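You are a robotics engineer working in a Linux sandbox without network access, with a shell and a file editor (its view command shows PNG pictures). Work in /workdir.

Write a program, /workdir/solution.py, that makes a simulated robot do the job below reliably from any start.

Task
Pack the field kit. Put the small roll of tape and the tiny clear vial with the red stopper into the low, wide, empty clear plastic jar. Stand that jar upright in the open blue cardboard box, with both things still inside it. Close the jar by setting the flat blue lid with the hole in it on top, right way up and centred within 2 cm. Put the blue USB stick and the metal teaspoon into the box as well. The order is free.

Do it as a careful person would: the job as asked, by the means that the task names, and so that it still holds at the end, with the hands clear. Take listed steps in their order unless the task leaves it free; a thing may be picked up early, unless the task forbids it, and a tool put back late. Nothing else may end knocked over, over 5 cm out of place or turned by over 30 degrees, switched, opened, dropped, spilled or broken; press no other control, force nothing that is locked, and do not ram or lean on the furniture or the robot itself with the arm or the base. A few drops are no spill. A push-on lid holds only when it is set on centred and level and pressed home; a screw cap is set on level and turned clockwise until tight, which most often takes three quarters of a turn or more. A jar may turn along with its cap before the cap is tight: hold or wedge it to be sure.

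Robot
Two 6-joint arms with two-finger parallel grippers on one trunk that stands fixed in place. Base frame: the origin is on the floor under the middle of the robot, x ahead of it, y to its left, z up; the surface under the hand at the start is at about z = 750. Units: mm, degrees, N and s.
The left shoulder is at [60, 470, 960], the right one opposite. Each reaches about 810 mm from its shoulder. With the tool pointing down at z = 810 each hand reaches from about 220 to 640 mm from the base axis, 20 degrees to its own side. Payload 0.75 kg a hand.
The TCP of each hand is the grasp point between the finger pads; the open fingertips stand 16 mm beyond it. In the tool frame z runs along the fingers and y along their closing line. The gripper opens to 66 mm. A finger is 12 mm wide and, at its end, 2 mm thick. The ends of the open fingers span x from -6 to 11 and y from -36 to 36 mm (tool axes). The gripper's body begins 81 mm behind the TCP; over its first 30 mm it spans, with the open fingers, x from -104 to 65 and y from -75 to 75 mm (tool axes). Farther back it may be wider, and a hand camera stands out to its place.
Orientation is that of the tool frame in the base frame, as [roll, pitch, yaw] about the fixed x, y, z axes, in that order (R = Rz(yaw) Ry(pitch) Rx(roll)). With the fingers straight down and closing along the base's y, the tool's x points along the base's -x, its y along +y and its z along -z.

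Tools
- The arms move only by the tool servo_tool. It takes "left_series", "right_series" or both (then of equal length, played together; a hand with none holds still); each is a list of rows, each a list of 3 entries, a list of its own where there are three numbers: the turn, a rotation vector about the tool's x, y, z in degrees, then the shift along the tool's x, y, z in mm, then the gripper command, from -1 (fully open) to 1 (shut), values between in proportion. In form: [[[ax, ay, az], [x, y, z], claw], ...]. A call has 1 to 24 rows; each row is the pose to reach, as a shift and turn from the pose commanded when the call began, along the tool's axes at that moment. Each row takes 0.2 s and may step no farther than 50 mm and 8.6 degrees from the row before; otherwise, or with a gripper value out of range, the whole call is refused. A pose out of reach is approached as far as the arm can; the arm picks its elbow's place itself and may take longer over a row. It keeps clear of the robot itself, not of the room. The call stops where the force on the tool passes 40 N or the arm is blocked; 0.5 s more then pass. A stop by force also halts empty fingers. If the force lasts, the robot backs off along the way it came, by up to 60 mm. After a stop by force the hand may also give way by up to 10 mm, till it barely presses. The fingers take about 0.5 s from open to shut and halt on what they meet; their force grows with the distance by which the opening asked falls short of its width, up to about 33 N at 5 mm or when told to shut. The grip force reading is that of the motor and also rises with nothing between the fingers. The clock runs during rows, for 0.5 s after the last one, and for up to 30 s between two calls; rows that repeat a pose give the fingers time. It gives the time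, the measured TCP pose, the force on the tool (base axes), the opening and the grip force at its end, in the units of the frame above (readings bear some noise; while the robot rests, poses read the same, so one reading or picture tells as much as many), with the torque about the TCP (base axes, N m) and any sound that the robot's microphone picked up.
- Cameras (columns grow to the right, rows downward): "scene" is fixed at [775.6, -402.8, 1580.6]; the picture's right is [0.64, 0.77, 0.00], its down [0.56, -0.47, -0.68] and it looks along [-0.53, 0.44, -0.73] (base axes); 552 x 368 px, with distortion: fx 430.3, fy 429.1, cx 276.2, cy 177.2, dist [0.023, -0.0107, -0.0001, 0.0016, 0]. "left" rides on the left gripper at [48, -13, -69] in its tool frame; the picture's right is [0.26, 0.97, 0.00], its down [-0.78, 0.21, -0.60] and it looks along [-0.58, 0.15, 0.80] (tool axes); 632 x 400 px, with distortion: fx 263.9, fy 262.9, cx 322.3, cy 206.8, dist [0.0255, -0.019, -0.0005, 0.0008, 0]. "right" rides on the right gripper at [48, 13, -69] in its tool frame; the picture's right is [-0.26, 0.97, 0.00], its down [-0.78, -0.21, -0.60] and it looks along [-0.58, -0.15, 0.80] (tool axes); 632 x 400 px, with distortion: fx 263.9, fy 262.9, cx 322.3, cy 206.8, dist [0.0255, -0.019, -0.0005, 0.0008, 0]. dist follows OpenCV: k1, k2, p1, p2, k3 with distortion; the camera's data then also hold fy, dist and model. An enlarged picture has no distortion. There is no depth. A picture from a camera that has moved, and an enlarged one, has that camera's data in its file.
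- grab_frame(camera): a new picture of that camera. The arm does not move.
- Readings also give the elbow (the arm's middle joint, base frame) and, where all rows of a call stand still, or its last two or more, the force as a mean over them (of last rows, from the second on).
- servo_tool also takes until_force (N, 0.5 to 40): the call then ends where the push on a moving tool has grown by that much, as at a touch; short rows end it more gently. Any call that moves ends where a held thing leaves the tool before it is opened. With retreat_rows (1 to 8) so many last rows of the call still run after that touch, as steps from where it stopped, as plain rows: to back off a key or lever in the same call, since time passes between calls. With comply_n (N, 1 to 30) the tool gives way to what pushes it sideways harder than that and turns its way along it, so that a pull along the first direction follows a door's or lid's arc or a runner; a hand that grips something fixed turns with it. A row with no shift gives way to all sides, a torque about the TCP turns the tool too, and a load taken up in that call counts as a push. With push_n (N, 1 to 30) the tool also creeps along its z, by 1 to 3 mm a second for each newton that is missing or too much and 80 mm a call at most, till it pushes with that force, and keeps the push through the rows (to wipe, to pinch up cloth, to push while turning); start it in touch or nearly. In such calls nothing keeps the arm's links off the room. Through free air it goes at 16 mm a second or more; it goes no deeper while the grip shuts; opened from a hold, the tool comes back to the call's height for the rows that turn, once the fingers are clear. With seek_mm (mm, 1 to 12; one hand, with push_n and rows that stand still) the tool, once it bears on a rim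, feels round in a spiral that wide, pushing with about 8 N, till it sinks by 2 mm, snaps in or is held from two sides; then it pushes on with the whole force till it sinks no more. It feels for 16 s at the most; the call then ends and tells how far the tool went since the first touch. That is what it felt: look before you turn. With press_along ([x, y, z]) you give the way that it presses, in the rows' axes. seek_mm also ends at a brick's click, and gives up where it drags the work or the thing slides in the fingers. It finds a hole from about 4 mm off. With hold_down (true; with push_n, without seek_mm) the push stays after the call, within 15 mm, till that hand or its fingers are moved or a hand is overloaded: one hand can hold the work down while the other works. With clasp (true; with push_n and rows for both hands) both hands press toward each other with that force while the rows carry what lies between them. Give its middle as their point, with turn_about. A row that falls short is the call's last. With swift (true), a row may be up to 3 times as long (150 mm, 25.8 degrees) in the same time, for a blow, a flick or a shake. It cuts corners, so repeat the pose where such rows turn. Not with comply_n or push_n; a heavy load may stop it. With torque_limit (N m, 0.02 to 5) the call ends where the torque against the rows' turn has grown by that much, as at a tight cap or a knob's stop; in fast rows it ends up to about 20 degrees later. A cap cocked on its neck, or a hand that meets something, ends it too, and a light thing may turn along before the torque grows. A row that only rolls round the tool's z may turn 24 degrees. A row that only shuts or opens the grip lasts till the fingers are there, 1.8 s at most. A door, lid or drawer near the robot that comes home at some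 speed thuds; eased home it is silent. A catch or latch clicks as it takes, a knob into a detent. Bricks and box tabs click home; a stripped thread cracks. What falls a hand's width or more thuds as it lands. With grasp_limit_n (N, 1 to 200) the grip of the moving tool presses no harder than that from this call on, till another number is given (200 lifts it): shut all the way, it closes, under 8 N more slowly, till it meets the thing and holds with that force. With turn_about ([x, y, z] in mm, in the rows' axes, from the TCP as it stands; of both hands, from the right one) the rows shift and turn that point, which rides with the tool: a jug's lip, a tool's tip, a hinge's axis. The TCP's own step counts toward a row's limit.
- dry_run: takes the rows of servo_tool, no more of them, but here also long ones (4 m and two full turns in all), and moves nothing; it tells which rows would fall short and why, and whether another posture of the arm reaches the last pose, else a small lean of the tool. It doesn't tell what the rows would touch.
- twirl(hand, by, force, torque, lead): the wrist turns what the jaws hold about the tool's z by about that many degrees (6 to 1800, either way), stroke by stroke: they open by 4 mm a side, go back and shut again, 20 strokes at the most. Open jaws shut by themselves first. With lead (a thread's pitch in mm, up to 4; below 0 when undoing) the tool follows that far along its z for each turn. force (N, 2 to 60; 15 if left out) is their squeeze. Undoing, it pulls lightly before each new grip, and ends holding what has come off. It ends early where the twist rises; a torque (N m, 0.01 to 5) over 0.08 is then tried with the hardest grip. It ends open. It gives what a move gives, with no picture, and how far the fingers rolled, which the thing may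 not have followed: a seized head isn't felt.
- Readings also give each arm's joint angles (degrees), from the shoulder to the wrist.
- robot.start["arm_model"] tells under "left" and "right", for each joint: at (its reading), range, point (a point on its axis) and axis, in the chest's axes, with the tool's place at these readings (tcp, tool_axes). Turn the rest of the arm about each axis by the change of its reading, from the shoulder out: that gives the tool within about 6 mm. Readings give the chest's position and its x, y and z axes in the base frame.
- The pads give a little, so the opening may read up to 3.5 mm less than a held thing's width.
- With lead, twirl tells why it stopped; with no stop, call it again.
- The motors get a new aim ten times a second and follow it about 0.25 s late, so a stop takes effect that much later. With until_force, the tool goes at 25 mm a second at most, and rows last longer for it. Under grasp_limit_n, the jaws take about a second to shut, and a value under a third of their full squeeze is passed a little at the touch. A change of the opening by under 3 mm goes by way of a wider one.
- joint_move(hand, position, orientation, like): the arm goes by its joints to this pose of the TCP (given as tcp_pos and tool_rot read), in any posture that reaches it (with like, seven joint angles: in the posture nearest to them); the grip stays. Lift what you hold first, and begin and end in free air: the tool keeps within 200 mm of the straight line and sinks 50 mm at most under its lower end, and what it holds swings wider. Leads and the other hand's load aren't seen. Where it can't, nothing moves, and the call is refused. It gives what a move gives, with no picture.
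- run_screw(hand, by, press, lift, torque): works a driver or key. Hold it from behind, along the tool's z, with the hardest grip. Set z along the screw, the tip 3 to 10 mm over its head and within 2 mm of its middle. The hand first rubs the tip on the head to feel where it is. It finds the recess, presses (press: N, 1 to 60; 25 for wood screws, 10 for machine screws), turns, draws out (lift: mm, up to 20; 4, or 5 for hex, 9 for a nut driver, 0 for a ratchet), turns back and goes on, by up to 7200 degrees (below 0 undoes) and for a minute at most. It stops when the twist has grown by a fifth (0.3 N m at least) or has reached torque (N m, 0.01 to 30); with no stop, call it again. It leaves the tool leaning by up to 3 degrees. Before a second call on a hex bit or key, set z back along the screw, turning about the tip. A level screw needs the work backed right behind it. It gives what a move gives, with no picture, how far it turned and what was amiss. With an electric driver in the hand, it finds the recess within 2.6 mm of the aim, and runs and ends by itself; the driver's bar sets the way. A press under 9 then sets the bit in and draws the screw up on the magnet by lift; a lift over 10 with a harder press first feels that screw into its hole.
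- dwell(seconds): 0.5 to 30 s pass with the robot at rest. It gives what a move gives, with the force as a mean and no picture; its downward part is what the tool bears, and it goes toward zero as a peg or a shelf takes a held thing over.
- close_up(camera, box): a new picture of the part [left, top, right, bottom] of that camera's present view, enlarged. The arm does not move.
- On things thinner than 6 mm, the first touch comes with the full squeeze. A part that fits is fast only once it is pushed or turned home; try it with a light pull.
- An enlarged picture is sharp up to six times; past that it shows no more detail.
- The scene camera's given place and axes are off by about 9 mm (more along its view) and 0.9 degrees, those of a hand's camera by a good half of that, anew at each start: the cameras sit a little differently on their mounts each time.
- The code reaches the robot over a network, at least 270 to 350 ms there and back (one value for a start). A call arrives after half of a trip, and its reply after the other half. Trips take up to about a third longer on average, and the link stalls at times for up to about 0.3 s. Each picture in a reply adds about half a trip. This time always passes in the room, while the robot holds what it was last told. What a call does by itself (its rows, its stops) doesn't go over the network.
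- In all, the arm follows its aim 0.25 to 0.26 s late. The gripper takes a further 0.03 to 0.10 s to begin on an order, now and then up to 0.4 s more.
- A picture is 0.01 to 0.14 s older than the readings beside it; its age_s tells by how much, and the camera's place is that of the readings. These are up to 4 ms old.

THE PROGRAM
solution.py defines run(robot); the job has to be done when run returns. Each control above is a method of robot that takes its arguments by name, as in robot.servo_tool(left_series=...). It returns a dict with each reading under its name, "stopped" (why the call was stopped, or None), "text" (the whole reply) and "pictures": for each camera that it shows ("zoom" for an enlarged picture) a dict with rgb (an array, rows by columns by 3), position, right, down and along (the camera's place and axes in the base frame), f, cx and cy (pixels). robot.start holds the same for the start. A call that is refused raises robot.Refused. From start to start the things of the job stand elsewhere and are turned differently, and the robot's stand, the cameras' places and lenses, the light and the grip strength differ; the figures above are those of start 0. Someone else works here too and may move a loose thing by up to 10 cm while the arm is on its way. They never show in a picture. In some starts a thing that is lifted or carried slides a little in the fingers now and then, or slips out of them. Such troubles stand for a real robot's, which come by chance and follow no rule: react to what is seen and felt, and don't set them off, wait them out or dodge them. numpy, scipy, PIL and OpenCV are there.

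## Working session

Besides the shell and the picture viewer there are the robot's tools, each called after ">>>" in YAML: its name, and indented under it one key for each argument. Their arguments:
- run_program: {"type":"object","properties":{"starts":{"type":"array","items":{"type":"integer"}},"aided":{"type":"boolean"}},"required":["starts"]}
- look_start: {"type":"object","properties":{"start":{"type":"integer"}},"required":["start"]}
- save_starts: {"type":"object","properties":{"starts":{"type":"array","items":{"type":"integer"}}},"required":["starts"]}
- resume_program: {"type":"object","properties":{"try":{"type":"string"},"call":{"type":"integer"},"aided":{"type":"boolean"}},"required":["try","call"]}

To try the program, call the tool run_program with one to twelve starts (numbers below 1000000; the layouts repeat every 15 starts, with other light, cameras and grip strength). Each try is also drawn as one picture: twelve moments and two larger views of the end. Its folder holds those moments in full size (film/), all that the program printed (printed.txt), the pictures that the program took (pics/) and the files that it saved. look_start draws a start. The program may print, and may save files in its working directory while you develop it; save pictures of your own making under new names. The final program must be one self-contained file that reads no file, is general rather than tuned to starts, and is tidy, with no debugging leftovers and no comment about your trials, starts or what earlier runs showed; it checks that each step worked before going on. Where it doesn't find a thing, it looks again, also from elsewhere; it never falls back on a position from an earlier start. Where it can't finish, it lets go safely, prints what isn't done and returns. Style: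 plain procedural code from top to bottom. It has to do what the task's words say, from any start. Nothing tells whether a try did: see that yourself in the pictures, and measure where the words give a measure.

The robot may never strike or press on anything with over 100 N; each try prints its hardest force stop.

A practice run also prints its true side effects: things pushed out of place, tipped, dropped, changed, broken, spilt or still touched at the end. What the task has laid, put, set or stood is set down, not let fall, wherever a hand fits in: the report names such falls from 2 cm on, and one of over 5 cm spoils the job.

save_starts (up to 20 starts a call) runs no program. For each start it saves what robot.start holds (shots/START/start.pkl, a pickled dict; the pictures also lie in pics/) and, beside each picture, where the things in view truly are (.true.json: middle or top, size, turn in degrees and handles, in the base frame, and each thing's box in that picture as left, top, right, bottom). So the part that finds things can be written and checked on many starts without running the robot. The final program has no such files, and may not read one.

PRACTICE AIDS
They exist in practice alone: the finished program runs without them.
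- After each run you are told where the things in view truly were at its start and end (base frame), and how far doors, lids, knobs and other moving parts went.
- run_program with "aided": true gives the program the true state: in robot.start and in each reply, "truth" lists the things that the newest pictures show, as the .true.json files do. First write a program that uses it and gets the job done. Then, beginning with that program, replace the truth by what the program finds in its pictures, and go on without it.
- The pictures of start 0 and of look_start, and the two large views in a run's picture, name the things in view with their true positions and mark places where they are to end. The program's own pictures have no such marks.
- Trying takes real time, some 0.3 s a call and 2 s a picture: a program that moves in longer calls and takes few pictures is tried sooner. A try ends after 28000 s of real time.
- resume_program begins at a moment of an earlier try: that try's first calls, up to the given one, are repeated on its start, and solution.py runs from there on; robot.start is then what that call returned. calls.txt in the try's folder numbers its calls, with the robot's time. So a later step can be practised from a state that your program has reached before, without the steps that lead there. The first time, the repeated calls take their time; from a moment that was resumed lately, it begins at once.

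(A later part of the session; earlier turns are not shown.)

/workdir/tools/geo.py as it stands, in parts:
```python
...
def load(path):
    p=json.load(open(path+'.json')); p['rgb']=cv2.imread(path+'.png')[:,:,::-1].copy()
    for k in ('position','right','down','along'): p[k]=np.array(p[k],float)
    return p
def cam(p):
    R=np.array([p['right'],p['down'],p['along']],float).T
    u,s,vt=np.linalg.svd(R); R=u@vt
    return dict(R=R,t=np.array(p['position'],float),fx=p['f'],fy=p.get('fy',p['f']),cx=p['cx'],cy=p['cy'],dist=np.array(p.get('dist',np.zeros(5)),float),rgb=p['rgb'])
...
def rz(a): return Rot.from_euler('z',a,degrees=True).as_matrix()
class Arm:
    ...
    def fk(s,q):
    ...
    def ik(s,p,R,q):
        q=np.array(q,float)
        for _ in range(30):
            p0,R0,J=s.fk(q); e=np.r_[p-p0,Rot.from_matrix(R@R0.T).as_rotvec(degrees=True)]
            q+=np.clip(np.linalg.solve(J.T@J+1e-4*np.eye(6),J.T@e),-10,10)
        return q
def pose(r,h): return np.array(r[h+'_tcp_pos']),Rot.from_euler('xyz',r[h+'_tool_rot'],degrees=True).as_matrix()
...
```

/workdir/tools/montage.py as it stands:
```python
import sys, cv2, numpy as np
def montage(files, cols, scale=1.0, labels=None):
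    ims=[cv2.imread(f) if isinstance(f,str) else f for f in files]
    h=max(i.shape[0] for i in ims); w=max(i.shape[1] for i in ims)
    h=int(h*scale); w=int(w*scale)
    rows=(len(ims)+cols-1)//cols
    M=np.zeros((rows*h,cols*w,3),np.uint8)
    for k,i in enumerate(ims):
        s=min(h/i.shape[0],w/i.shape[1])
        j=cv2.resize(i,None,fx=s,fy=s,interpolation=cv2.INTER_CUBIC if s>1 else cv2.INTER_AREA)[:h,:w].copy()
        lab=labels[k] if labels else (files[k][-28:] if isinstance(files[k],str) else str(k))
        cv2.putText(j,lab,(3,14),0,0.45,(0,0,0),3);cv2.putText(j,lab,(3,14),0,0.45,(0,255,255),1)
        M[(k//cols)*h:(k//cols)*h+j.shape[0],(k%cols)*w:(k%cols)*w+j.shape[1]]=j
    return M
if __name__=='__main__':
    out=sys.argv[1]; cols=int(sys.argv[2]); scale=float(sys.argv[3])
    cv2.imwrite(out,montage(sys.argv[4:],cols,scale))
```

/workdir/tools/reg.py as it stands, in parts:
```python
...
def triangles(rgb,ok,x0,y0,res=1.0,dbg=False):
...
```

View /workdir/view/a.png

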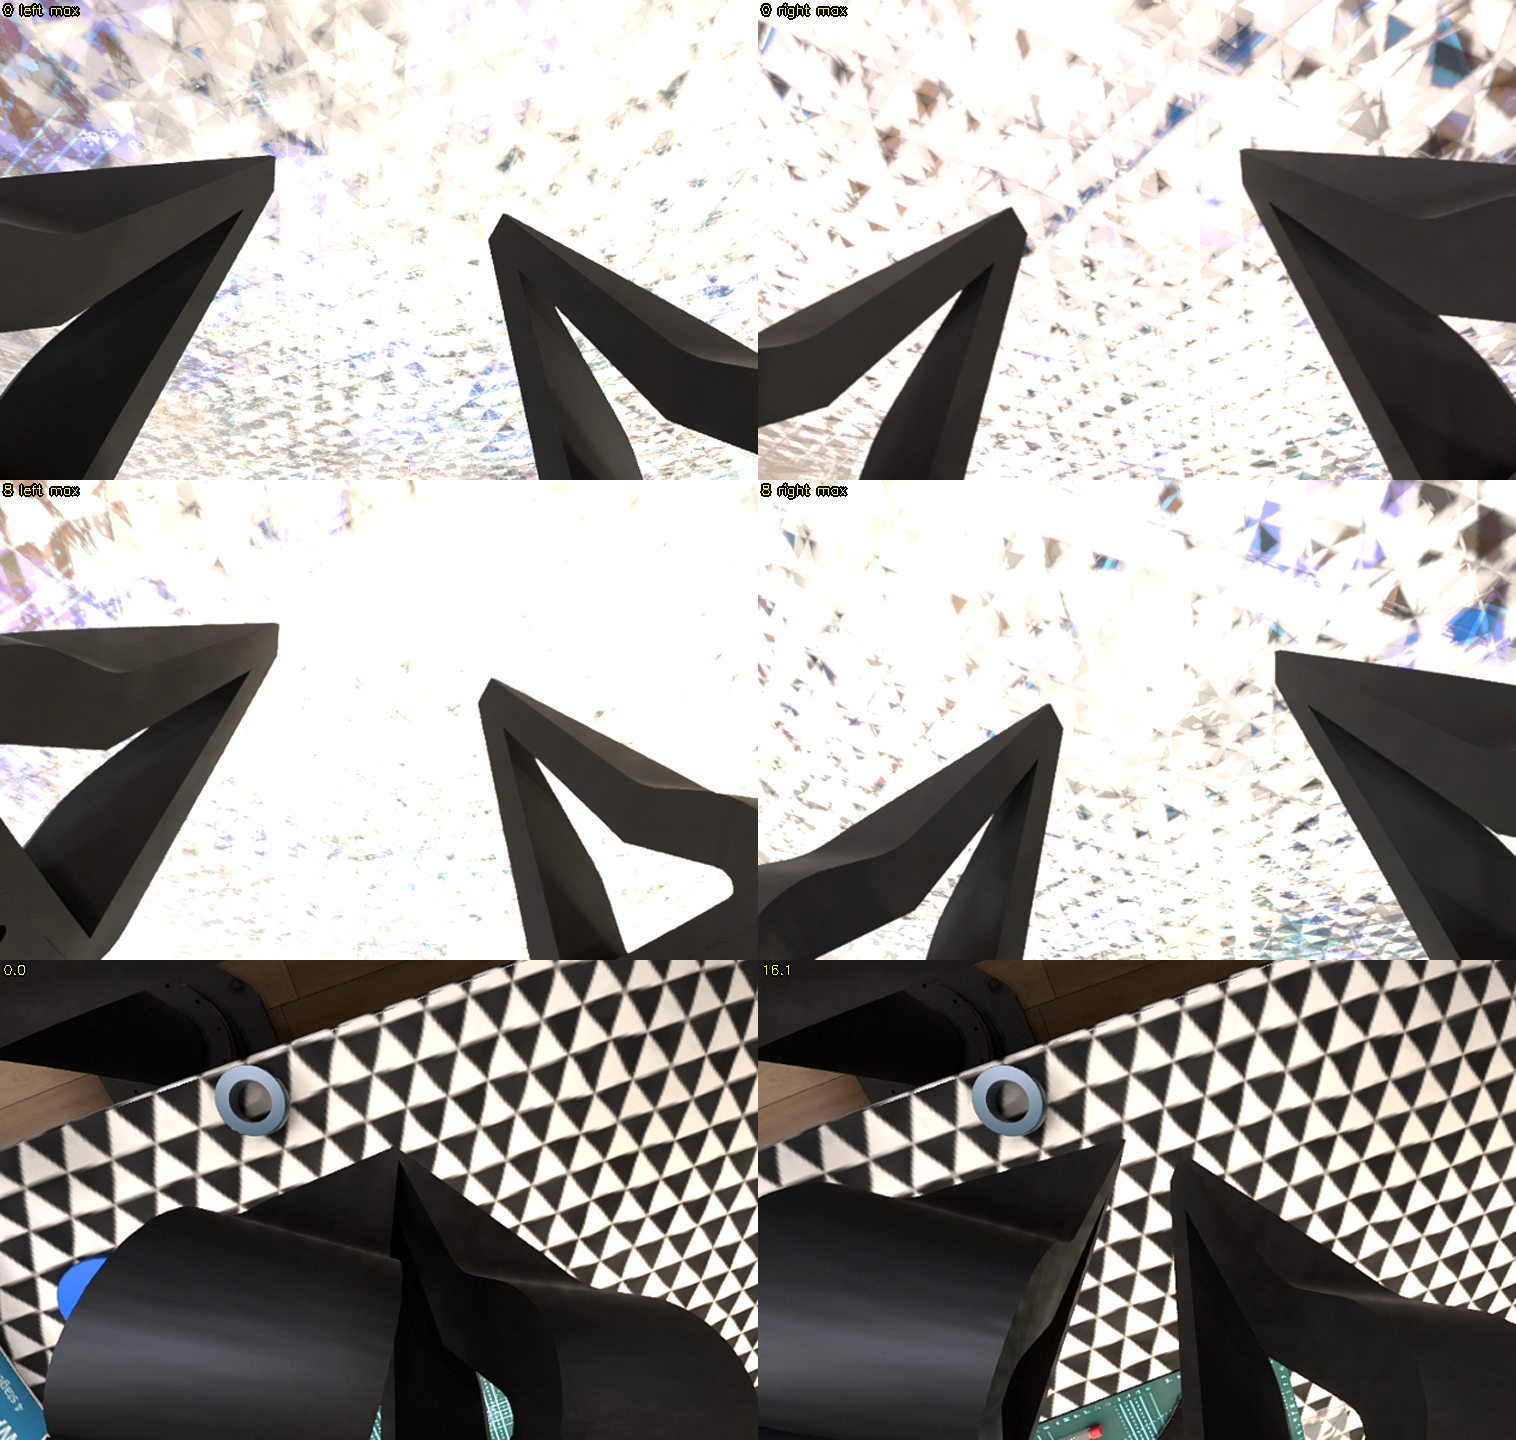

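```bash
cd /workdir; cat > tools/t3.py <<'EOF'
import sys; sys.path.insert(0,'tools')
from reg import *
np.set_printoptions(precision=1,suppress=True,linewidth=200,floatmode='fixed')
for s in (0,8):
  out,sc,M=pickle.load(open(f'view/ba{s}.pkl','rb')); st=pickle.load(open(f'shots/{s}/start.pkl','rb'))
  k=31.2/{0:31.54,8:30.8}[s]
  for h in ('left','right'):
    A=Arm(st['arm_model'][h]); O=[o for o in out if o['h']==h]
    c=cam(st['pictures'][h]); p,Rt=pose(st,h); Xt=Rt.T@(c['t']-p); XR=Rt.T@c['R']
    def f(x,show=False):
        e=[]
        for o in O:
            q=A.ik(o['p'],o['Rt'],o['q']); p,R,J=A.fk(q+x[:6])
            W=rz(x[6]); R=W@R; p=W@(p-[400,0,0])+[400+x[7],x[8],x[15]]
            t=(o['t']-[400,0,750])*k+[400,0,750]
            Rtrue=o['R']@(Rot.from_rotvec(x[9:12],degrees=True).as_matrix()@XR).T; ptrue=t-Rtrue@(Xt+x[12:15])
            rv=Rot.from_matrix(Rtrue@R.T).as_rotvec(degrees=True)
            if show: print('   ',o['p'],ptrue-p,rv)
            e+=[(ptrue-p)/0.7,rv/0.15]
        return np.r_[np.concatenate(e),x/np.r_[[2]*6,1,15,15,.5,.5,.5,4,4,4,1]]
    r=least_squares(f,np.zeros(16),loss='soft_l1'); print(s,h,'cam',Xt,'dq',r.x[:6],'W',r.x[6:9],r.x[15:],'Xrot',r.x[9:12],'Xt',r.x[12:15]); f(r.x,True)
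for s in range(15):
    st=pickle.load(open(f'shots/{s}/start.pkl','rb'))
    for h in ('left',):
        c=cam(st['pictures'][h]); p,Rt=pose(st,h); print(s,Rt.T@(c['t']-p),(Rt.T@c['R'][:,2]*100),c['fx'],st['pictures']['scene']['f'])
EOF
python3 tools/t3.py
```

```text
0 left cam [ 48.0 -12.5 -70.0] dq [ 0.3  0.5 -0.3 -2.4 -0.0 -1.2] W [  0.7 -19.4  -9.5] [-0.3] Xrot [ 0.2 -0.0  0.1] Xt [-2.0  0.4  3.5]
    [257.5 333.5 897.2] [ 0.2 -0.2 -0.4] [-0.1 -0.1 -0.0]
    [260.3 330.6 831.1] [ 0.3  0.1 -0.1] [-0.0 -0.1  0.0]
    [259.2 330.0 829.2] [0.4 0.6 0.1] [ 0.0 -0.2  0.2]
    [258.7 330.9 828.2] [ 0.2 -0.3 -0.1] [ 0.1 -0.0  0.1]
    [327.4 202.7 895.3] [-0.3 -0.1  0.1] [ 0.1 -0.0  0.0]
    [328.3 201.1 828.6] [0.1 0.1 0.0] [0.0 0.0 0.1]
    [326.3 204.1 817.2] [ 0.4  0.5 -0.0] [ 0.0 -0.1  0.1]
    [415.7 231.1 826.6] [ 0.0 -0.0  0.8] [-0.1  0.0 -0.0]
    [416.3 231.9 825.6] [-0.1  0.4  0.7] [-0.1 -0.3  0.0]
    [327.4  63.8 873.0] [-0.4 -0.1 -0.4] [ 0.1  0.0 -0.0]
    [326.7  64.3 859.1] [ 0.1  0.1 -0.3] [ 0.2  0.0 -0.0]
    [320.2 -56.5 873.7] [-0.2 -0.1 -0.8] [ 0.2  0.0 -0.1]
    [317.8 -93.4 851.2] [ 0.3  0.1 -0.8] [ 0.2 -0.0 -0.1]
    [478.0 202.1 894.1] [-0.6 -0.9  1.2] [-0.1 -0.1 -0.0]
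    [298.4 329.6 910.0] [-0.4 -0.4  0.2] [-0.1  0.0  0.0]
0 right cam [ 48.1  12.7 -69.5] dq [ 0.8 -0.1 -0.0  0.2  1.6 -0.5] W [ 0.2 -4.9 -9.6] [-0.4] Xrot [ 0.2  0.2 -0.1] Xt [-5.7  3.9  3.6]
    [ 255.9 -333.1  897.2] [0.1 0.1 0.1] [-0.0 -0.0 -0.0]
    [ 260.5 -329.9  820.4] [-0.2  0.0  0.1] [-0.0  0.0  0.1]
    [ 259.3 -330.5  819.3] [-0.0  0.2 -0.4] [0.1 0.0 0.5]
    [ 259.0 -330.9  818.4] [-0.2  0.2 -0.0] [0.0 0.0 0.0]
    [ 376.6 -252.0  816.4] [-0.0 -0.1 -0.1] [0.0 0.0 0.1]
    [ 377.7 -252.3  816.8] [ 0.3 -0.1 -0.4] [-0.0  0.1 -0.1]
    [ 329.4 -104.0  875.3] [ 0.3 -0.1  0.6] [ 0.1  0.1 -0.0]
    [328.9  -6.1 872.1] [-0.4 -0.1  0.5] [ 0.1 -0.0 -0.1]
    [ 377.4 -250.6  884.6] [ 0.1 -0.2 -0.5] [-0.2 -0.0 -0.0]
8 left cam [ 47.4 -12.5 -69.9] dq [-1.0 -0.2  0.0  2.0  0.1 -0.4] W [-0.0  9.0 -1.3] [-0.2] Xrot [-0.1  0.0  0.0] Xt [-1.9  1.6 -4.4]
    [257.3 332.0 897.2] [-0.1  0.2 -0.4] [-0.0 -0.0 -0.0]
    [259.4 330.7 830.7] [-0.2 -0.2 -0.1] [-0.0  0.0  0.0]
    [259.0 330.6 828.8] [-0.0 -0.1  0.0] [-0.0  0.0 -0.0]
    [258.0 331.7 828.2] [ 0.0 -0.1 -0.0] [ 0.0  0.1 -0.0]
    [328.6 202.9 896.8] [ 0.2  0.2 -0.1] [0.0 0.0 0.0]
    [329.9 201.7 829.3] [-0.1  0.0 -0.3] [0.0 0.0 0.0]
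    [326.4 203.8 818.1] [-0.1  0.2  0.2] [-0.0  0.0  0.0]
    [416.3 231.4 825.7] [0.1 0.2 0.3] [-0.1  0.1 -0.1]
    [417.1 231.5 825.6] [-0.0 -0.1 -0.1] [ 0.0  0.0 -0.0]
    [329.2  63.2 873.8] [ 0.0  0.0 -0.0] [ 0.1 -0.1  0.0]
    [327.8  64.4 860.5] [-0.0  0.1  0.1] [ 0.0 -0.0  0.0]
    [318.6 -55.0 871.4] [0.0 0.1 0.4] [ 0.1 -0.1  0.1]
    [319.3 -95.7 850.8] [-1.1 -0.6 -0.6] [-0.1 -0.2  0.3]
    [476.6 201.0 853.9] [ 0.1 -0.3  0.1] [-0.0  0.1 -0.1]
    [478.1 202.6 893.6] [0.2 0.3 0.3] [-0.2 -0.1  0.0]
    [298.8 330.5 912.2] [ 0.6  0.0 -0.0] [-0.0  0.1  0.0]
8 right cam [ 47.4  12.5 -69.4] dq [ 0.5  0.1  0.0 -2.5  2.8  4.8] W [ 0.5 18.4  2.9] [-0.2] Xrot [ 0.1 -0.3  0.2] Xt [ 3.6 -3.7  3.6]
    [ 259.6 -330.0  819.9] [0.2 0.0 0.2] [0.0 0.0 0.1]
    [ 258.6 -330.8  818.8] [ 0.1  0.2 -0.3] [-0.0  0.0 -0.1]
    [ 376.5 -252.5  816.7] [ 0.1 -0.1  0.2] [-0.1 -0.1 -0.0]
    [ 378.0 -251.6  816.6] [-0.2 -0.0 -0.2] [-0.0 -0.0  0.0]
    [ 329.3 -103.6  874.7] [-0.2 -0.2  0.1] [0.0 0.0 0.0]
    [327.8  -3.9 873.2] [ 0.2 -0.1  0.1] [ 0.1  0.0 -0.0]
    [ 376.8 -250.4  885.2] [-0.1  0.1 -0.2] [-0.1  0.0 -0.0]
0 [ 48.0 -12.5 -70.0] [-57.7  15.4  80.2] 263.9 430.3
1 [ 48.2 -12.9 -69.9] [-57.6  15.1  80.3] 263.9 472.9
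2 [ 48.0 -12.8 -70.0] [-57.7  15.3  80.2] 263.9 434.2
3 [ 47.9 -12.4 -69.9] [-57.7  15.3  80.2] 263.9 447.5
4 [ 47.5 -12.4 -69.7] [-57.7  15.3  80.2] 263.9 403.2
5 [ 49.2 -12.8 -69.2] [-57.9  15.3  80.1] 263.9 463.0
6 [ 48.0 -12.8 -69.9] [-57.7  15.2  80.2] 263.9 443.9
7 [ 47.6 -12.8 -69.9] [-57.6  15.4  80.3] 263.9 507.4
8 [ 47.4 -12.5 -69.9] [-57.8  15.2  80.2] 263.9 445.1
9 [ 48.4 -13.0 -69.5] [-57.6  15.3  80.3] 263.9 473.9
10 [ 47.7 -12.7 -70.0] [-57.8  15.3  80.2] 263.9 400.4
11 [ 48.3 -12.7 -69.9] [-57.7  15.3  80.3] 263.9 470.7
12 [ 47.8 -13.0 -70.0] [-57.7  15.3  80.2] 263.9 369.4
13 [ 47.3 -12.6 -70.4] [-57.6  15.2  80.3] 263.9 413.2
14 [ 47.6 -12.7 -69.9] [-57.7  15.3  80.3] 263.9 438.8
```

```bash
cd /workdir; mkdir -p src; cat > src/a_head.py <<'EOF'
"""Packs the field kit: jar into the box, tape and vial into the jar, stick and spoon into the box, lid on the jar.

The arms and cameras are first calibrated against each other on the triangles of the tablecloth. After that every
thing is found by fitting its shape in the pictures, looked at again just before it is gripped and while it is held,
and checked where it has been set down. Units are mm and degrees, places are in the base frame.
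"""
import cv2
import numpy as np
from scipy.optimize import least_squares
from scipy.spatial import cKDTree
from scipy.spatial.transform import Rotation

TABLE = 750.0
UP = np.array([0.0, 0.0, 1.0])
SIDE = {"left": 1, "right": -1}

# What is learnt while the program runs.
arms = {}
scene = {}
things = {}


# ---------------------------------------------------------------- geometry

def turn(axis, degrees):
    """Rotation matrices about the base axis 0, 1 or 2, for one angle or an array of them."""
    a = np.radians(np.asarray(degrees, float))
    i, j = (axis + 1) % 3, (axis + 2) % 3
    R = np.zeros(a.shape + (3, 3))
    R[..., axis, axis] = 1
    R[..., i, i] = R[..., j, j] = np.cos(a)
    R[..., j, i] = np.sin(a)
    R[..., i, j] = -np.sin(a)
    return R


def from_vector(degrees):
    return Rotation.from_rotvec(degrees, degrees=True).as_matrix()


def to_vector(R):
    return Rotation.from_matrix(R).as_rotvec(degrees=True)


def length(v):
    return np.linalg.norm(v, axis=-1)


def bearing(v):
    return np.degrees(np.arctan2(v[..., 1], v[..., 0]))


def wrap(degrees):
    return (degrees + 180) % 360 - 180


def shoulder(hand):
    return np.array([60.0, 470.0 * SIDE[hand], 960.0])


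def forward(hand, q):
    """TCP and tool axes for the joint angles: heading, shoulder, elbow, forearm roll, wrist pitch, tool roll."""
    q = np.asarray(q, float)
    upper = turn(2, q[..., 0]) @ turn(1, q[..., 1])
    fore = upper @ turn(1, q[..., 2] - 90)
    R = fore @ turn(0, q[..., 3]) @ turn(1, q[..., 4]) @ turn(0, q[..., 5]) @ turn(1, 90)
    return shoulder(hand) + upper @ [60.0, 0.0, 300.0] + 300 * fore[..., 0] + 200 * R[..., 2], R


def inverse(hand, p, R):
    """Joint angles, elbow up, for TCP poses. Beyond its reach the arm comes out stretched."""
    wrist = p - 200 * R[..., 2] - shoulder(hand)
    upper, bend, d = np.hypot(60, 300), np.degrees(np.arctan2(60, 300)), length(wrist)
    elbow = np.degrees(np.arccos(np.clip((d * d - upper ** 2 - 300 ** 2) / (600 * upper), -1, 1)))
    lift = np.degrees(np.arccos(np.clip((d * d + upper ** 2 - 300 ** 2) / (2 * d * upper), -1, 1)))
    q = [bearing(wrist), np.degrees(np.arccos(wrist[..., 2] / d)) - lift - bend, elbow + bend]
    M = np.swapaxes(turn(2, q[0]) @ turn(1, q[1] + q[2] - 90), -1, -2) @ R @ turn(1, -90)
    q += [np.degrees(np.arctan2(M[..., 1, 0], -M[..., 2, 0])), np.degrees(np.arccos(np.clip(M[..., 0, 0], -1, 1))),
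          np.degrees(np.arctan2(M[..., 0, 1], M[..., 0, 2]))]
    return np.stack(q, -1)


def pointing(heading, lean=0.0, spin=0.0):
    """Tool axes with the fingers down, their ends leaning toward the heading, spun about their own axis."""
    return turn(2, heading) @ turn(1, -np.asarray(lean, float)) @ turn(2, spin) @ turn(1, 180)


EOF
cat > src/b_cam.py <<'EOF'
# ---------------------------------------------------------------- cameras

def as_given(picture):
    """A view: the picture with its lens and with the camera's place as the robot gives it."""
    R = Rotation.from_matrix(np.array([picture[k] for k in ("right", "down", "along")], float).T).as_matrix()
    K = np.array([[picture["f"], 0, picture["cx"]], [0, picture.get("fy", picture["f"]), picture["cy"]], [0, 0, 1.0]])
    return {"rgb": picture["rgb"], "K": K, "dist": np.array(picture.get("dist", np.zeros(5)), float),
            "p": np.array(picture["position"], float), "R": R}


def read_joints(hand, view):
    """The joint readings at which a hand's view, as given, was taken."""
    p, R = arms[hand]["mount"]
    tool = view["R"] @ R.T
    return inverse(hand, view["p"] - tool @ p, tool)


def hand_camera(hand, q, error):
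    """True place and axes of a hand's camera; error holds the joints' offsets, the mount's shift and its turn."""
    tcp, tool = forward(hand, q + error[:6])
    p, R = arms[hand]["mount"]
    return tcp + tool @ (p + error[6:9]), tool @ from_vector(error[9:12]) @ R


def scene_camera(error):
    return scene["p"] + error[:3], from_vector(error[3:]) @ scene["R"]


def corrected(camera, picture):
    view = as_given(picture)
    view["camera"] = camera
    if camera == "scene":
        view["p"], view["R"] = scene_camera(scene["error"])
    else:
        view["q"] = read_joints(camera, view)
        view["p"], view["R"] = hand_camera(camera, view["q"], arms[camera]["error"])
    return view


def project(view, points):
    """Pixels of points; those far outside the lens's field land far outside the picture."""
    d = (np.asarray(points, float) - view["p"]) @ view["R"]
    x, y = d[..., 0] / np.maximum(d[..., 2], 1e-3), d[..., 1] / np.maximum(d[..., 2], 1e-3)
    k1, k2, p1, p2 = view["dist"][:4]
    r2 = x * x + y * y
    g = 1 + k1 * r2 + k2 * r2 * r2
    uv = np.stack([x * g + 2 * p1 * x * y + p2 * (r2 + 2 * x * x), y * g + 2 * p2 * x * y + p1 * (r2 + 2 * y * y)], -1)
    return np.where((r2 < 3)[..., None], uv * view["K"].diagonal()[:2] + view["K"][:2, 2], -9999)


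def in_picture(view, uv, margin=0):
    height, width = view["rgb"].shape[:2]
    return np.all((uv >= margin) & (uv <= [width - 1 - margin, height - 1 - margin]), -1)


def on_level(p, rays, z):
    """Where rays from the point p meet the level z."""
    return p + rays * ((z - p[..., 2]) / np.minimum(rays[..., 2], -1e-3))[..., None]


def grid(window, z, step=1.0):
    """Points on the level z over a window (x from, x to, y from, y to); rows run along x."""
    x, y = np.meshgrid(np.arange(window[0], window[1], step), np.arange(window[2], window[3], step), indexing="ij")
    return np.stack([x, y, np.full_like(x, z)], -1)


def sample(views, points):
    """The colours at an array of points (rows by columns by 3), and where any of the views holds them."""
    colours = np.zeros(points.shape, np.float32)
    seen = np.zeros(points.shape[:2], bool)
    for view in views:
        uv = project(view, points).astype(np.float32)
        inside = in_picture(view, uv)
        colours[inside] = cv2.remap(view["rgb"], uv[..., 0], uv[..., 1], cv2.INTER_LINEAR)[inside]
        seen |= inside
    return colours, seen


def disc(diameter):
    return cv2.getStructuringElement(cv2.MORPH_ELLIPSE, (diameter, diameter))


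EOF
cat > src/c_cal.py <<'EOF'
# ---------------------------------------------------------------- calibration on the cloth

def cloth_levels(grey, seen):
    """The local brightness of the cloth's black and of its white, in a top view with 1 mm to the pixel."""
    patch = np.ones((25, 25), np.uint8)
    black = cv2.morphologyEx(np.where(seen, grey, 255).astype(np.float32), cv2.MORPH_OPEN, patch)
    return cv2.blur(black, (15, 15)), cv2.blur(cv2.morphologyEx(grey, cv2.MORPH_CLOSE, patch), (15, 15))


def cloth_triangles(rgb, seen, window):
    """The middles of the whole black triangles in a top view of the window."""
    grey = cv2.GaussianBlur(rgb.mean(2), (0, 0), 0.7)
    black, white = cloth_levels(grey, seen)
    dark = ((grey < 0.55 * black + 0.45 * white) | ~seen).astype(np.uint8)
    cores = cv2.erode(cv2.morphologyEx(dark, cv2.MORPH_OPEN, disc(7)), np.ones((3, 3), np.uint8))
    count, labels, stats, middles = cv2.connectedComponentsWithStats(cores, connectivity=4)
    coloured = cv2.blur(np.ptp(rgb, axis=2) / np.maximum(white, 20), (3, 3)) > 0.33
    foreign = cv2.dilate((coloured | ~seen).astype(np.uint8), np.ones((7, 7), np.uint8))
    whole = np.bincount(labels.ravel(), foreign.ravel(), count) == 0
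    whole &= (stats[:, 4] > 170) & (stats[:, 4] < 420) & (stats[:, 2:4].max(1) < 33) & (stats[:, 2:4].min(1) > 14)
    return middles[whole, ::-1] + [window[0], window[2]]


def triangles_under_hand(view):
    height = view["p"][2] - TABLE
    reach = min(450, 3 * height)
    window = (view["p"][0] - reach, view["p"][0] + reach, view["p"][1] - reach, view["p"][1] + reach)
    points = grid(window, TABLE)
    rgb, seen = sample([view], points)
    seen &= ((points - view["p"]) @ view["R"][:, 2]) ** 2 < 3 * height * view["K"][0, 0]
    return cloth_triangles(rgb * seen[..., None], seen, window)


def bend_onto(points, seed, tree):
    """Warps points onto the nearest ones of the tree by a homography that is grown outward from one seed."""
    origin = points[seed].copy()
    at = (points - origin) / 100
    spread = length(at) * 100
    for radius, gate in ((45, 10), (70, 8), (100, 7), (140, 6), (200, 5), (300, 4), (900, 3), (900, 2), (900, 1.5)):
        gap, nearest = tree.query(at * 100 + origin)
        weight = (spread < radius) * (gap < 1.5 * gate) / np.hypot(1, 3 * gap / gate)
        x, y, one, zero = at[:, 0], at[:, 1], np.ones(len(at)), np.zeros(len(at))
        A = np.stack([np.stack([x, y, one, zero, zero, zero, -x * x, -x * y], 1),
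                      np.stack([zero, zero, zero, x, y, one, -x * y, -y * y], 1)], 1) * weight[:, None, None]
        b = ((tree.data[nearest] - origin) / 100 - at) * weight[:, None]
        A = A.reshape(-1, 8)
        h = np.linalg.solve(A.T @ A + np.diag([1, 1, 0.1, 1, 1, 0.1, 4, 4]) * 0.02, A.T @ b.ravel())
        warped = np.c_[at, one] @ (np.eye(3) + np.append(h, 0).reshape(3, 3)).T
        at = warped[:, :2] / warped[:, 2:]
    return tree.query(at * 100 + origin)


def match_cloth(view, tree):
    """Pairs the triangles in a hand's view with those of the map. The cloth's waves tell the right pairing."""
    points = triangles_under_hand(view)
    if len(points) < 15:
        return None
    mapped = tree.query(points)[0] < 22
    company = mapped * ((length(points[:, None] - points) < 70) & mapped).sum(1)
    seed = np.argmax(company / (1 + length(points - view["p"][:2]) / (view["p"][2] - TABLE)))
    trials = [bend_onto(points + tree.data[k] - points[seed], seed, tree)
              for k in tree.query_ball_point(points[seed], 65)]
    scores = np.array([np.exp(-0.5 * (gap / 0.5) ** 2).sum() for gap, _ in trials] + [0, 0])
    if scores.max() < max(12, 1.35 * np.sort(scores)[-2]):
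        return None
    gap, nearest = trials[np.argmax(scores)]
    good = gap < 1.2
    rays = (np.c_[points[good], np.full(good.sum(), TABLE)] - view["p"]) @ view["R"]
    scene_rays = (np.c_[tree.data[nearest[good]], np.full(good.sum(), TABLE)] - scene["p"]) @ scene["R"]
    return {"hand": view["camera"], "q": view["q"], "rays": rays, "scene_rays": scene_rays}


def calibration_misfit(errors, pair):
    """How far apart, on the table, a hand's camera and the scene camera put the same triangles."""
    p, R = hand_camera(pair["hand"], pair["q"], errors[6:18] if pair["hand"] == "left" else errors[18:30])
    scene_p, scene_R = scene_camera(errors[:6])
    return (on_level(p, pair["rays"] @ R.T, TABLE) - on_level(scene_p, pair["scene_rays"] @ scene_R.T, TABLE))[:, :2]


def fit_calibration(pairs):
    """Fits the errors of the scene camera, the joints and the hands' cameras. Returns each pair's misfit."""
    usual = np.array([8, 8, 8, 0.7, 0.7, 0.7] + [1, 1, 1, 2.5, 2.5, 2.5, 4, 4, 4, 0.4, 0.4, 0.4] * 2)

    def residuals(errors):
        parts = [errors / usual / 3]
        for pair in pairs:
            slant = np.minimum(1, (pair["rays"][:, 2] / 250) ** -2)
            parts.append((calibration_misfit(errors, pair) * slant[:, None]).ravel() * 2)
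        return np.concatenate(parts)

    errors = least_squares(residuals, np.zeros(30), loss="soft_l1", x_scale=usual).x
    scene["error"], arms["left"]["error"], arms["right"]["error"] = errors[:6], errors[6:18], errors[18:]
    return [np.median(length(calibration_misfit(errors, pair))) for pair in pairs]


EOF
cat > tools/lib.py <<'EOF'
import glob,pickle,json,sys,os
sys.path.insert(0,'/workdir/tools')
from montage import montage
for f in sorted(glob.glob('/workdir/src/[a-y]_*.py')): exec(compile(open(f).read(),f,'exec'))
np.set_printoptions(precision=1,suppress=True,linewidth=200,floatmode='fixed')
def init(st):
    v=as_given(st['pictures']['scene']); scene.update(p=v['p'],R=v['R'],error=np.zeros(6),view=v)
    for h in SIDE:
        v=as_given(st['pictures'][h]); p=np.array(st[h+'_tcp_pos']); R=Rotation.from_euler('xyz',st[h+'_tool_rot'],degrees=True).as_matrix()
        arms[h]={'mount':(R.T@(v['p']-p),R.T@v['R']),'error':np.zeros(12)}
def show(name,im): cv2.imwrite(f'/workdir/view/{name}.png',np.clip(im,0,255).astype(np.uint8)[:,:,::-1])
def tile(ims,cols,scale=1.0,labels=None): return montage([np.ascontiguousarray(np.clip(i,0,255).astype(np.uint8)) for i in ims],cols,scale,labels)
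EOF
cat > tools/t4.py <<'EOF'
from lib import *
import time
def corners(h,P):
    mx=np.max([p['rgb'].mean(2) for p in P],0); v=as_given(P[0]); e=arms[h]['error']; mp,mR=arms[h]['mount']
    cp=mp+e[6:9]; cR=from_vector(e[9:12])@mR
    big=cv2.resize(mx.astype(np.float32),None,fx=4,fy=4,interpolation=cv2.INTER_CUBIC)
    m=cv2.morphologyEx((big<95).astype(np.uint8),cv2.MORPH_OPEN,disc(3)); n,lab,st,ce=cv2.connectedComponentsWithStats(m)
    out=[]
    for k in np.argsort(-st[1:,4])[:2]+1:
        yy,xx=np.nonzero(lab==k); s=(yy<4*260)&(xx>4*150)&(xx<4*500); uv=(np.c_[xx[s],yy[s]]+0.5)/4-0.5
        r=np.c_[cv2.undistortPoints(uv[:,None],v['K'],v['dist'])[:,0],np.ones(len(uv))]@cR.T
        y=33*np.sign(np.median(r[:,1])); X=cp+r*((y-cp[1])/r[:,1])[:,None]
        out.append((y,X[np.argmax(X[:,2]-0.4*X[:,0])][[0,2]],X[np.argmax(X[:,2]+0.25*X[:,0])][[0,2]]))
    return sorted(out,key=lambda o:o[0])
for s in (0,8):
    st=pickle.load(open(f'shots/{s}/start.pkl','rb')); init(st)
    L=pickle.load(open(f'runs/003_start{s}/log.pkl','rb'))
    tiles=[corrected('scene',list(r['pictures'].values())[0]) for name,tag,kw,cmd,r in L if tag=='map'][1:]
    W=(150,900,-750,800); t=time.time(); tree=cKDTree(cloth_triangles(*sample(tiles,grid(W,TABLE)),W)); print('map',len(tree.data),time.time()-t)
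    H=[(kw['camera'],r['pictures'][kw['camera']]) for name,tag,kw,cmd,r in L if name=='grab_frame' and tag=='pose']
    t=time.time(); pairs=[match_cloth(corrected(h,p),tree) for h,p in H]; print([len(p['rays']) if p else 0 for p in pairs],time.time()-t)
    for sub in (range(27),[0,2,3,6,9,11,18,20,21,23,24,26],[1,2,8,10,17,19,21,22,25]):
        t=time.time(); mis=fit_calibration([pairs[i] for i in sub if pairs[i]])
        print('t %.1f'%(time.time()-t),'scene',scene['error'],'L',arms['left']['error'],'R',arms['right']['error'])
        E=np.r_[scene['error'],arms['left']['error'],arms['right']['error']]
        print('   all',np.array([np.median(length(calibration_misfit(E,p))) for p in pairs if p]))
        for h in SIDE: print('   ',h,corners(h,[p for hh,p in H if hh==h]))
EOF
python3 tools/t4.py
```

```text
map 371 1.2036378383636475
[97, 65, 72, 35, 64, 41, 33, 24, 58, 45, 16, 27, 30, 0, 0, 0, 24, 107, 63, 0, 36, 20, 41, 19, 47, 32, 0] 6.144855499267578
t 1.0 scene [ 3.6  2.2 -7.8 -0.2  0.3 -1.1] L [-0.8  0.5 -0.3  2.2  0.2  1.3 -1.8  0.2  3.4  0.3 -0.2  0.0] R [-0.2 -0.2 -0.5  0.2  2.1 -0.6 -5.6  4.0  6.2  0.2  0.1 -0.1]
   all [0.3 0.4 0.6 0.6 0.4 0.4 0.5 0.6 0.5 0.4 0.6 0.7 0.7 0.7 0.5 0.3 0.4 0.3 0.4 0.4 0.5 0.5]
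    left [(np.float64(-33.0), array([-0.8, 14.2]), array([ 9.1, 13.9])), (np.float64(33.0), array([-1.3, 15.6]), array([ 7.9, 15.6]))]
    right [(np.float64(-33.0), array([-1.5, 18.4]), array([ 7.5, 18.5])), (np.float64(33.0), array([-0.7, 18.8]), array([ 7.7, 18.8]))]
t 0.5 scene [ 2.1 -1.4 -7.8 -0.1  0.2 -1.3] L [-0.9  0.7 -0.4  2.3 -0.0  1.3 -2.1  0.6  2.9  0.3 -0.1  0.0] R [-0.3 -0.3 -0.2  0.2  1.9 -0.6 -5.4  3.8  5.6  0.2  0.1 -0.1]
   all [0.3 0.4 0.5 0.4 0.5 0.6 0.5 1.2 1.2 0.4 0.7 0.5 0.4 1.5 0.8 0.3 0.3 0.3 0.7 0.3 0.3 0.5]
    left [(np.float64(-33.0), array([-1.7, 15.0]), array([ 8.3, 14.7])), (np.float64(33.0), array([-1.1, 14.6]), array([ 8.0, 14.6]))]
    right [(np.float64(-33.0), array([-1.2, 17.7]), array([ 7.7, 17.7])), (np.float64(33.0), array([-0.8, 18.7]), array([ 7.7, 18.7]))]
t 0.5 scene [ 6.0  3.0 -9.5 -0.1  0.4 -1.0] L [-0.8  0.2 -0.0  2.2  0.1  1.2 -1.7  0.0  4.2  0.3 -0.2  0.0] R [-0.3 -0.2 -0.9  0.3  2.7 -0.7 -5.5  4.1  7.7  0.2 -0.0 -0.1]
   all [0.5 0.5 0.3 0.9 0.6 0.5 0.6 0.5 0.3 2.4 0.4 3.3 3.2 0.5 0.4 0.7 0.9 0.3 0.2 1.0 1.0 0.4]
    left [(np.float64(-33.0), array([-0.3, 14.2]), array([ 9.5, 13.9])), (np.float64(33.0), array([-1.4, 16.7]), array([ 7.8, 16.7]))]
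    right [(np.float64(-33.0), array([-1.8, 20.2]), array([ 7.2, 20.3])), (np.float64(33.0), array([-0.3, 19.1]), array([ 8.1, 19.2]))]
map 348 1.2744026184082031
[76, 61, 57, 62, 60, 45, 35, 20, 42, 39, 25, 0, 0, 15, 0, 0, 30, 72, 95, 52, 26, 71, 46, 85, 41, 31, 93] 6.3243114948272705
t 1.2 scene [-3.8 -8.4  8.4  0.8  0.1 -0.8] L [ 0.1 -0.2  0.2 -2.0  0.0  0.3 -2.3  1.7 -4.5 -0.1 -0.0 -0.0] R [ 0.2 -0.0 -0.0 -2.3  2.9  4.6  3.4 -4.0  4.7  0.2 -0.3  0.1]
   all [0.2 0.4 0.2 0.3 0.3 0.3 0.3 0.2 0.2 0.3 0.2 0.3 0.3 0.3 0.3 0.3 0.2 0.3 0.3 0.3 0.6 0.3 0.3]
    left [(np.float64(-33.0), array([-1.7, 16.0]), array([ 7.8, 16.1])), (np.float64(33.0), array([-1.6, 15.7]), array([ 7.3, 15.7]))]
    right [(np.float64(-33.0), array([-1.3, 16.6]), array([ 7.5, 16.9])), (np.float64(33.0), array([-2.3, 16.3]), array([ 7.8, 16.3]))]
t 0.5 scene [-3.8 -8.2  8.7  0.8  0.1 -0.8] L [ 0.1 -0.2  0.3 -2.0 -0.1  0.3 -2.3  1.7 -4.9 -0.1 -0.0 -0.0] R [ 0.3 -0.0 -0.0 -2.4  3.0  4.8  3.2 -4.1  4.8  0.1 -0.3  0.1]
   all [0.2 0.4 0.2 0.2 0.3 0.3 0.3 0.3 0.3 0.3 0.2 0.2 0.5 0.3 0.3 0.5 0.3 0.2 0.7 0.3 0.4 0.8 0.3]
    left [(np.float64(-33.0), array([-1.9, 15.8]), array([ 7.7, 15.9])), (np.float64(33.0), array([-1.6, 15.2]), array([ 7.3, 15.2]))]
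    right [(np.float64(-33.0), array([-1.4, 16.6]), array([ 7.4, 16.9])), (np.float64(33.0), array([-2.5, 16.5]), array([ 7.6, 16.5]))]
t 0.4 scene [-4.5 -7.6  8.8  0.8  0.0 -0.7] L [ 0.2 -0.2  0.2 -2.0  0.0  0.3 -2.3  1.8 -4.6 -0.0 -0.0 -0.0] R [ 0.2  0.0 -0.3 -2.4  3.1  4.6  3.4 -3.8  5.4  0.2 -0.3  0.1]
   all [0.3 0.2 0.2 0.5 0.3 0.2 0.3 0.2 0.2 0.4 0.2 0.3 0.3 0.2 1.0 0.2 0.5 0.2 0.2 0.3 1.1 0.2 1.1]
    left [(np.float64(-33.0), array([-1.8, 16.0]), array([ 7.7, 16.1])), (np.float64(33.0), array([-1.6, 15.7]), array([ 7.3, 15.6]))]
    right [(np.float64(-33.0), array([-1.4, 17.6]), array([ 7.5, 17.8])), (np.float64(33.0), array([-1.8, 16.6]), array([ 8.2, 16.5]))]
```

```bash
cd /workdir; cat > tools/t5.py <<'EOF'
from lib import *
def hc(hand,q,e,use):
    g=np.array([0,(np.sin(np.radians(q[1]+11))*306+300*np.sin(np.radians(q[1]+q[2])))/500,np.sin(np.radians(q[1]+q[2])),0,np.sin(np.radians(q[1]+q[2]+q[4])),0])
    dq=e[:6]+('flex' in use)*g*np.r_[0,e[12],e[13],0,e[14],0]
    tcp,tool=forward(hand,q+dq)
    if 'tilt' in use: B=from_vector(np.r_[e[15:17],0]); tcp=shoulder(hand)+B@(tcp-shoulder(hand)); tool=B@tool
    if 'base' in use: tcp=tcp+e[17:20]
    p,R=arms[hand]['mount']; return tcp+tool@(p+e[6:9]),tool@from_vector(e[9:12])@R
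for s in (0,8):
    st=pickle.load(open(f'shots/{s}/start.pkl','rb')); init(st)
    L=pickle.load(open(f'runs/003_start{s}/log.pkl','rb'))
    tiles=[corrected('scene',list(r['pictures'].values())[0]) for name,tag,kw,cmd,r in L if tag=='map'][1:]
    W=(150,900,-750,800); tree=cKDTree(cloth_triangles(*sample(tiles,grid(W,TABLE)),W))
    H=[(kw['camera'],r['pictures'][kw['camera']]) for name,tag,kw,cmd,r in L if name=='grab_frame' and tag=='pose']
    pairs=[p for p in (match_cloth(corrected(h,p),tree) for h,p in H) if p]
    usual=np.array([8,8,8,.7,.7,.7]+[1,1,1,2.5,2.5,2.5,4,4,4,.4,.4,.4,1,1,1,.3,.3,2,2,2]*2)
    for use in ([],['flex'],['tilt'],['base'],['tilt','base'],['flex','tilt','base']):
        def mis(E,pair):
            p,R=hc(pair['hand'],pair['q'],E[6:26] if pair['hand']=='left' else E[26:],use); sp,sR=scene_camera(E[:6])
            return (on_level(p,pair['rays']@R.T,TABLE)-on_level(sp,pair['scene_rays']@sR.T,TABLE))[:,:2]
        f=lambda E:np.concatenate([E/usual/3]+[(mis(E,p)*np.minimum(1,(p['rays'][:,2]/250)**-2)[:,None]).ravel()*2 for p in pairs])
        r=least_squares(f,np.zeros(46),loss='soft_l1',x_scale=usual); E=r.x
        print(s,use,'cost %.0f'%r.cost,'\n   S',E[:6],'\n   L',E[6:26],'\n   R',E[26:])
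EOF
python3 tools/t5.py
```

```text
0 [] cost 426 
   S [ 3.6  2.2 -7.8 -0.2  0.3 -1.1] 
   L [-0.8  0.5 -0.3  2.2  0.2  1.3 -1.8  0.2  3.4  0.3 -0.2  0.0 -0.0  0.0  0.0  0.0 -0.0  0.0 -0.0  0.0] 
   R [-0.2 -0.2 -0.5  0.2  2.1 -0.6 -5.6  4.0  6.2  0.2  0.1 -0.1  0.0  0.0  0.0  0.0  0.0  0.0  0.0  0.0]
0 ['flex'] cost 357 
   S [ 5.0  4.2 -7.4 -0.2  0.3 -1.0] 
   L [-0.8 -0.2  0.1  2.2  0.3  1.2 -2.0  0.1  4.9  0.2 -0.1  0.0  0.4 -0.2  0.2  0.0 -0.0 -0.0 -0.0  0.0] 
   R [-0.2  0.7 -0.6  0.3  1.7 -0.7 -5.3  4.3  3.0  0.3  0.1 -0.1 -0.5  0.1 -0.1  0.0  0.0  0.0  0.0  0.0]
0 ['tilt'] cost 194 
   S [ 1.8  1.1 -8.2 -0.1  0.2 -1.3] 
   L [-0.9  0.4 -0.1  2.1  0.0  1.3 -2.1  0.8  4.2  0.3 -0.1  0.0  0.0 -0.0  0.0  0.2 -0.3 -0.0  0.0 -0.0] 
   R [-0.3  0.1 -0.3  0.2  1.9 -0.5 -5.8  4.1  4.7  0.2  0.2 -0.1 -0.0 -0.0 -0.0  0.3  0.0  0.0  0.0  0.0]
0 ['base'] cost 395 
   S [ 3.4  2.6 -9.5 -0.1  0.3 -1.1] 
   L [-0.7  0.6 -0.3  2.2  0.2  1.3 -1.7  0.4  3.3  0.3 -0.2  0.0  0.0  0.0 -0.0  0.0  0.0 -0.7 -1.1  0.2] 
   R [-0.2 -0.1 -0.3  0.2  1.9 -0.6 -5.4  3.9  5.3  0.2  0.1 -0.1  0.0  0.0  0.0  0.0 -0.0  0.5  1.0  0.1]
0 ['tilt', 'base'] cost 158 
   S [ 2.2  1.7 -8.8 -0.1  0.3 -1.2] 
   L [-0.8  0.4 -0.2  2.1  0.1  1.3 -2.2  0.9  3.5  0.4 -0.0  0.0  0.0  0.0 -0.0  0.2 -0.3 -0.7 -1.1 -1.3] 
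   R [-0.3 -0.3 -0.2  0.1  1.8 -0.6 -5.4  4.1  3.2  0.2  0.1 -0.1  0.0 -0.0  0.0  0.0  0.3  0.6  1.0 -1.0]
0 ['flex', 'tilt', 'base'] cost 141 
   S [ 2.3  1.6 -8.5 -0.1  0.3 -1.2] 
   L [-0.8  0.1 -0.0  2.1  0.2  1.3 -2.2  0.9  3.4  0.4 -0.0  0.0  0.2 -0.2 -0.1  0.2 -0.3 -0.8 -1.1 -1.8] 
   R [-0.3 -0.3 -0.1  0.1  1.8 -0.6 -5.4  4.1  1.0  0.2  0.1 -0.1  0.0 -0.0 -0.3 -0.0  0.3  0.6  1.0 -3.2]
8 [] cost 227 
   S [-3.8 -8.4  8.4  0.8  0.1 -0.8] 
   L [ 0.1 -0.2  0.2 -2.0  0.0  0.3 -2.3  1.7 -4.5 -0.1 -0.0 -0.0  0.0  0.0 -0.0 -0.0  0.0  0.0  0.0 -0.0] 
   R [ 0.2 -0.0 -0.0 -2.3  2.9  4.6  3.4 -4.0  4.7  0.2 -0.3  0.1  0.0  0.0  0.0  0.0  0.0  0.0  0.0  0.0]
8 ['flex'] cost 214 
   S [-3.5 -8.1  8.5  0.8  0.1 -0.8] 
   L [ 0.1 -0.1  0.1 -2.0  0.0  0.3 -2.2  1.7 -4.8 -0.1 -0.1 -0.0 -0.1 -0.0 -0.0  0.0  0.0 -0.0 -0.0 -0.0] 
   R [ 0.2  0.3 -0.1 -2.3  2.8  4.6  3.5 -4.1  3.7  0.2 -0.3  0.1 -0.2  0.1 -0.2  0.0  0.0  0.0  0.0  0.0]
8 ['tilt'] cost 185 
   S [-3.9 -7.7  9.2  0.8  0.0 -0.7] 
   L [ 0.1 -0.2  0.2 -2.0  0.0  0.3 -2.3  1.6 -4.7 -0.1 -0.0 -0.0 -0.0 -0.0 -0.0 -0.0  0.1  0.0 -0.0 -0.0] 
   R [ 0.2 -0.5  0.1 -2.3  2.9  4.6  3.4 -3.9  4.4  0.2 -0.3  0.1 -0.0 -0.0  0.0 -0.3  0.3  0.0  0.0  0.0]
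8 ['base'] cost 218 
   S [-4.2 -7.2  7.8  0.8  0.1 -0.7] 
   L [ 0.2 -0.2  0.2 -2.0  0.1  0.3 -2.2  1.7 -4.7 -0.1 -0.1 -0.0  0.0 -0.0  0.0 -0.0 -0.0 -0.6 -0.2 -0.3] 
   R [ 0.3 -0.0  0.0 -2.3  2.9  4.6  3.4 -4.1  4.8  0.2 -0.3  0.1 -0.0  0.0 -0.0 -0.0  0.0  0.8  0.7  0.4]
8 ['tilt', 'base'] cost 174 
   S [-4.2 -6.8  8.6  0.8  0.0 -0.7] 
   L [ 0.2 -0.2  0.2 -2.0  0.0  0.3 -2.2  1.7 -4.8 -0.1 -0.1 -0.0 -0.0  0.0  0.0 -0.0  0.0 -0.5 -0.3 -0.1] 
   R [ 0.2 -0.5  0.1 -2.3  2.8  4.6  3.4 -4.0  4.6  0.2 -0.3  0.1 -0.0 -0.0 -0.0 -0.3  0.3  0.7  0.7  0.5]
8 ['flex', 'tilt', 'base'] cost 172 
   S [-4.0 -7.0  8.7  0.8  0.0 -0.7] 
   L [ 0.2 -0.1  0.1 -2.0  0.0  0.3 -2.2  1.7 -5.3 -0.1 -0.1 -0.0 -0.1 -0.0 -0.1 -0.0  0.0 -0.5 -0.1 -0.5] 
   R [ 0.2 -0.4  0.1 -2.3  2.8  4.6  3.4 -4.0  3.9  0.2 -0.3  0.1 -0.0  0.0 -0.1 -0.3  0.3  0.7  0.6 -0.3]
```

```bash
cd /workdir; cat > tools/t6.py <<'EOF'
from lib import *
def ray(s,u,v):
    w=as_given(pickle.load(open(f'shots/{s}/start.pkl','rb'))['pictures']['scene'])
    n=np.r_[cv2.undistortPoints(np.array([[[u,v]]],float),w['K'],w['dist'])[0,0],1]; d=w['R']@n; return w['p'],d/length(d)
def tri(*obs):
    A=np.zeros((3,3));b=np.zeros(3)
    for o in obs:
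        p,d=ray(*o); M=np.eye(3)-np.outer(d,d); A+=M;b+=M@p
    return np.linalg.solve(A,b)
print('left front top',tri((0,397,68),(1,482,94),(6,503,844-736)), 'bottom',tri((0,394,88),(1,480,114)))
print('right front top',tri((9,39,123),(2,80,101),(8,91,817-736),(10,67,106)))
for s in (0,8):
  st=pickle.load(open(f'shots/{s}/start.pkl','rb')); init(st)
  L=pickle.load(open(f'runs/003_start{s}/log.pkl','rb'))
  for h in SIDE:
    prev=None; rows=[]
    for name,tag,kw,cmd,r in L:
        if name=='servo_tool' and h+'_series' in kw:
            qc=inverse(h,*cmd[h]); q=inverse(h,np.array(r[h+'_tcp_pos']),Rotation.from_euler('xyz',r[h+'_tool_rot'],degrees=True).as_matrix())
            if prev is not None: rows.append((q-prev,q-qc))
            prev=q
    D=np.array([r[0] for r in rows]);E=np.array([r[1] for r in rows])
    print(s,h,'pos',np.array([np.median(E[D[:,i]>0.3,i]) for i in range(6)]).round(2).tolist(),'neg',np.array([np.median(E[D[:,i]<-0.3,i]) for i in range(6)]).round(2).tolist())
EOF
python3 tools/t6.py 2>&1 | grep -v -i warn
```

```text
  return _methods._mean(a, axis=axis, dtype=dtype,
  ret = ret.dtype.type(ret / rcount)
left front top [148.8 597.5 838.0] bottom [ 87.4 700.5 697.4]
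right front top [ 200.2 -569.8  835.9]
0 left pos [-0.17, 0.05, -0.17, 0.08, -0.28, -0.13] neg [0.08, 2.12, 0.83, -0.12, 0.42, 0.23]
0 right pos [-0.14, 0.03, -0.18, 0.0, -0.24, 0.05] neg [0.22, 2.32, 0.8, -0.31, 0.23, 0.44]
8 left pos [-0.14, 0.16, -0.12, 0.32, -0.2, -0.03] neg [0.21, 2.12, 0.68, -0.08, 0.36, 0.31]
8 right pos [-0.22, 0.16, -0.2, nan, -0.12, -0.39] neg [0.11, 2.31, 0.67, nan, 0.29, 0.07]
```

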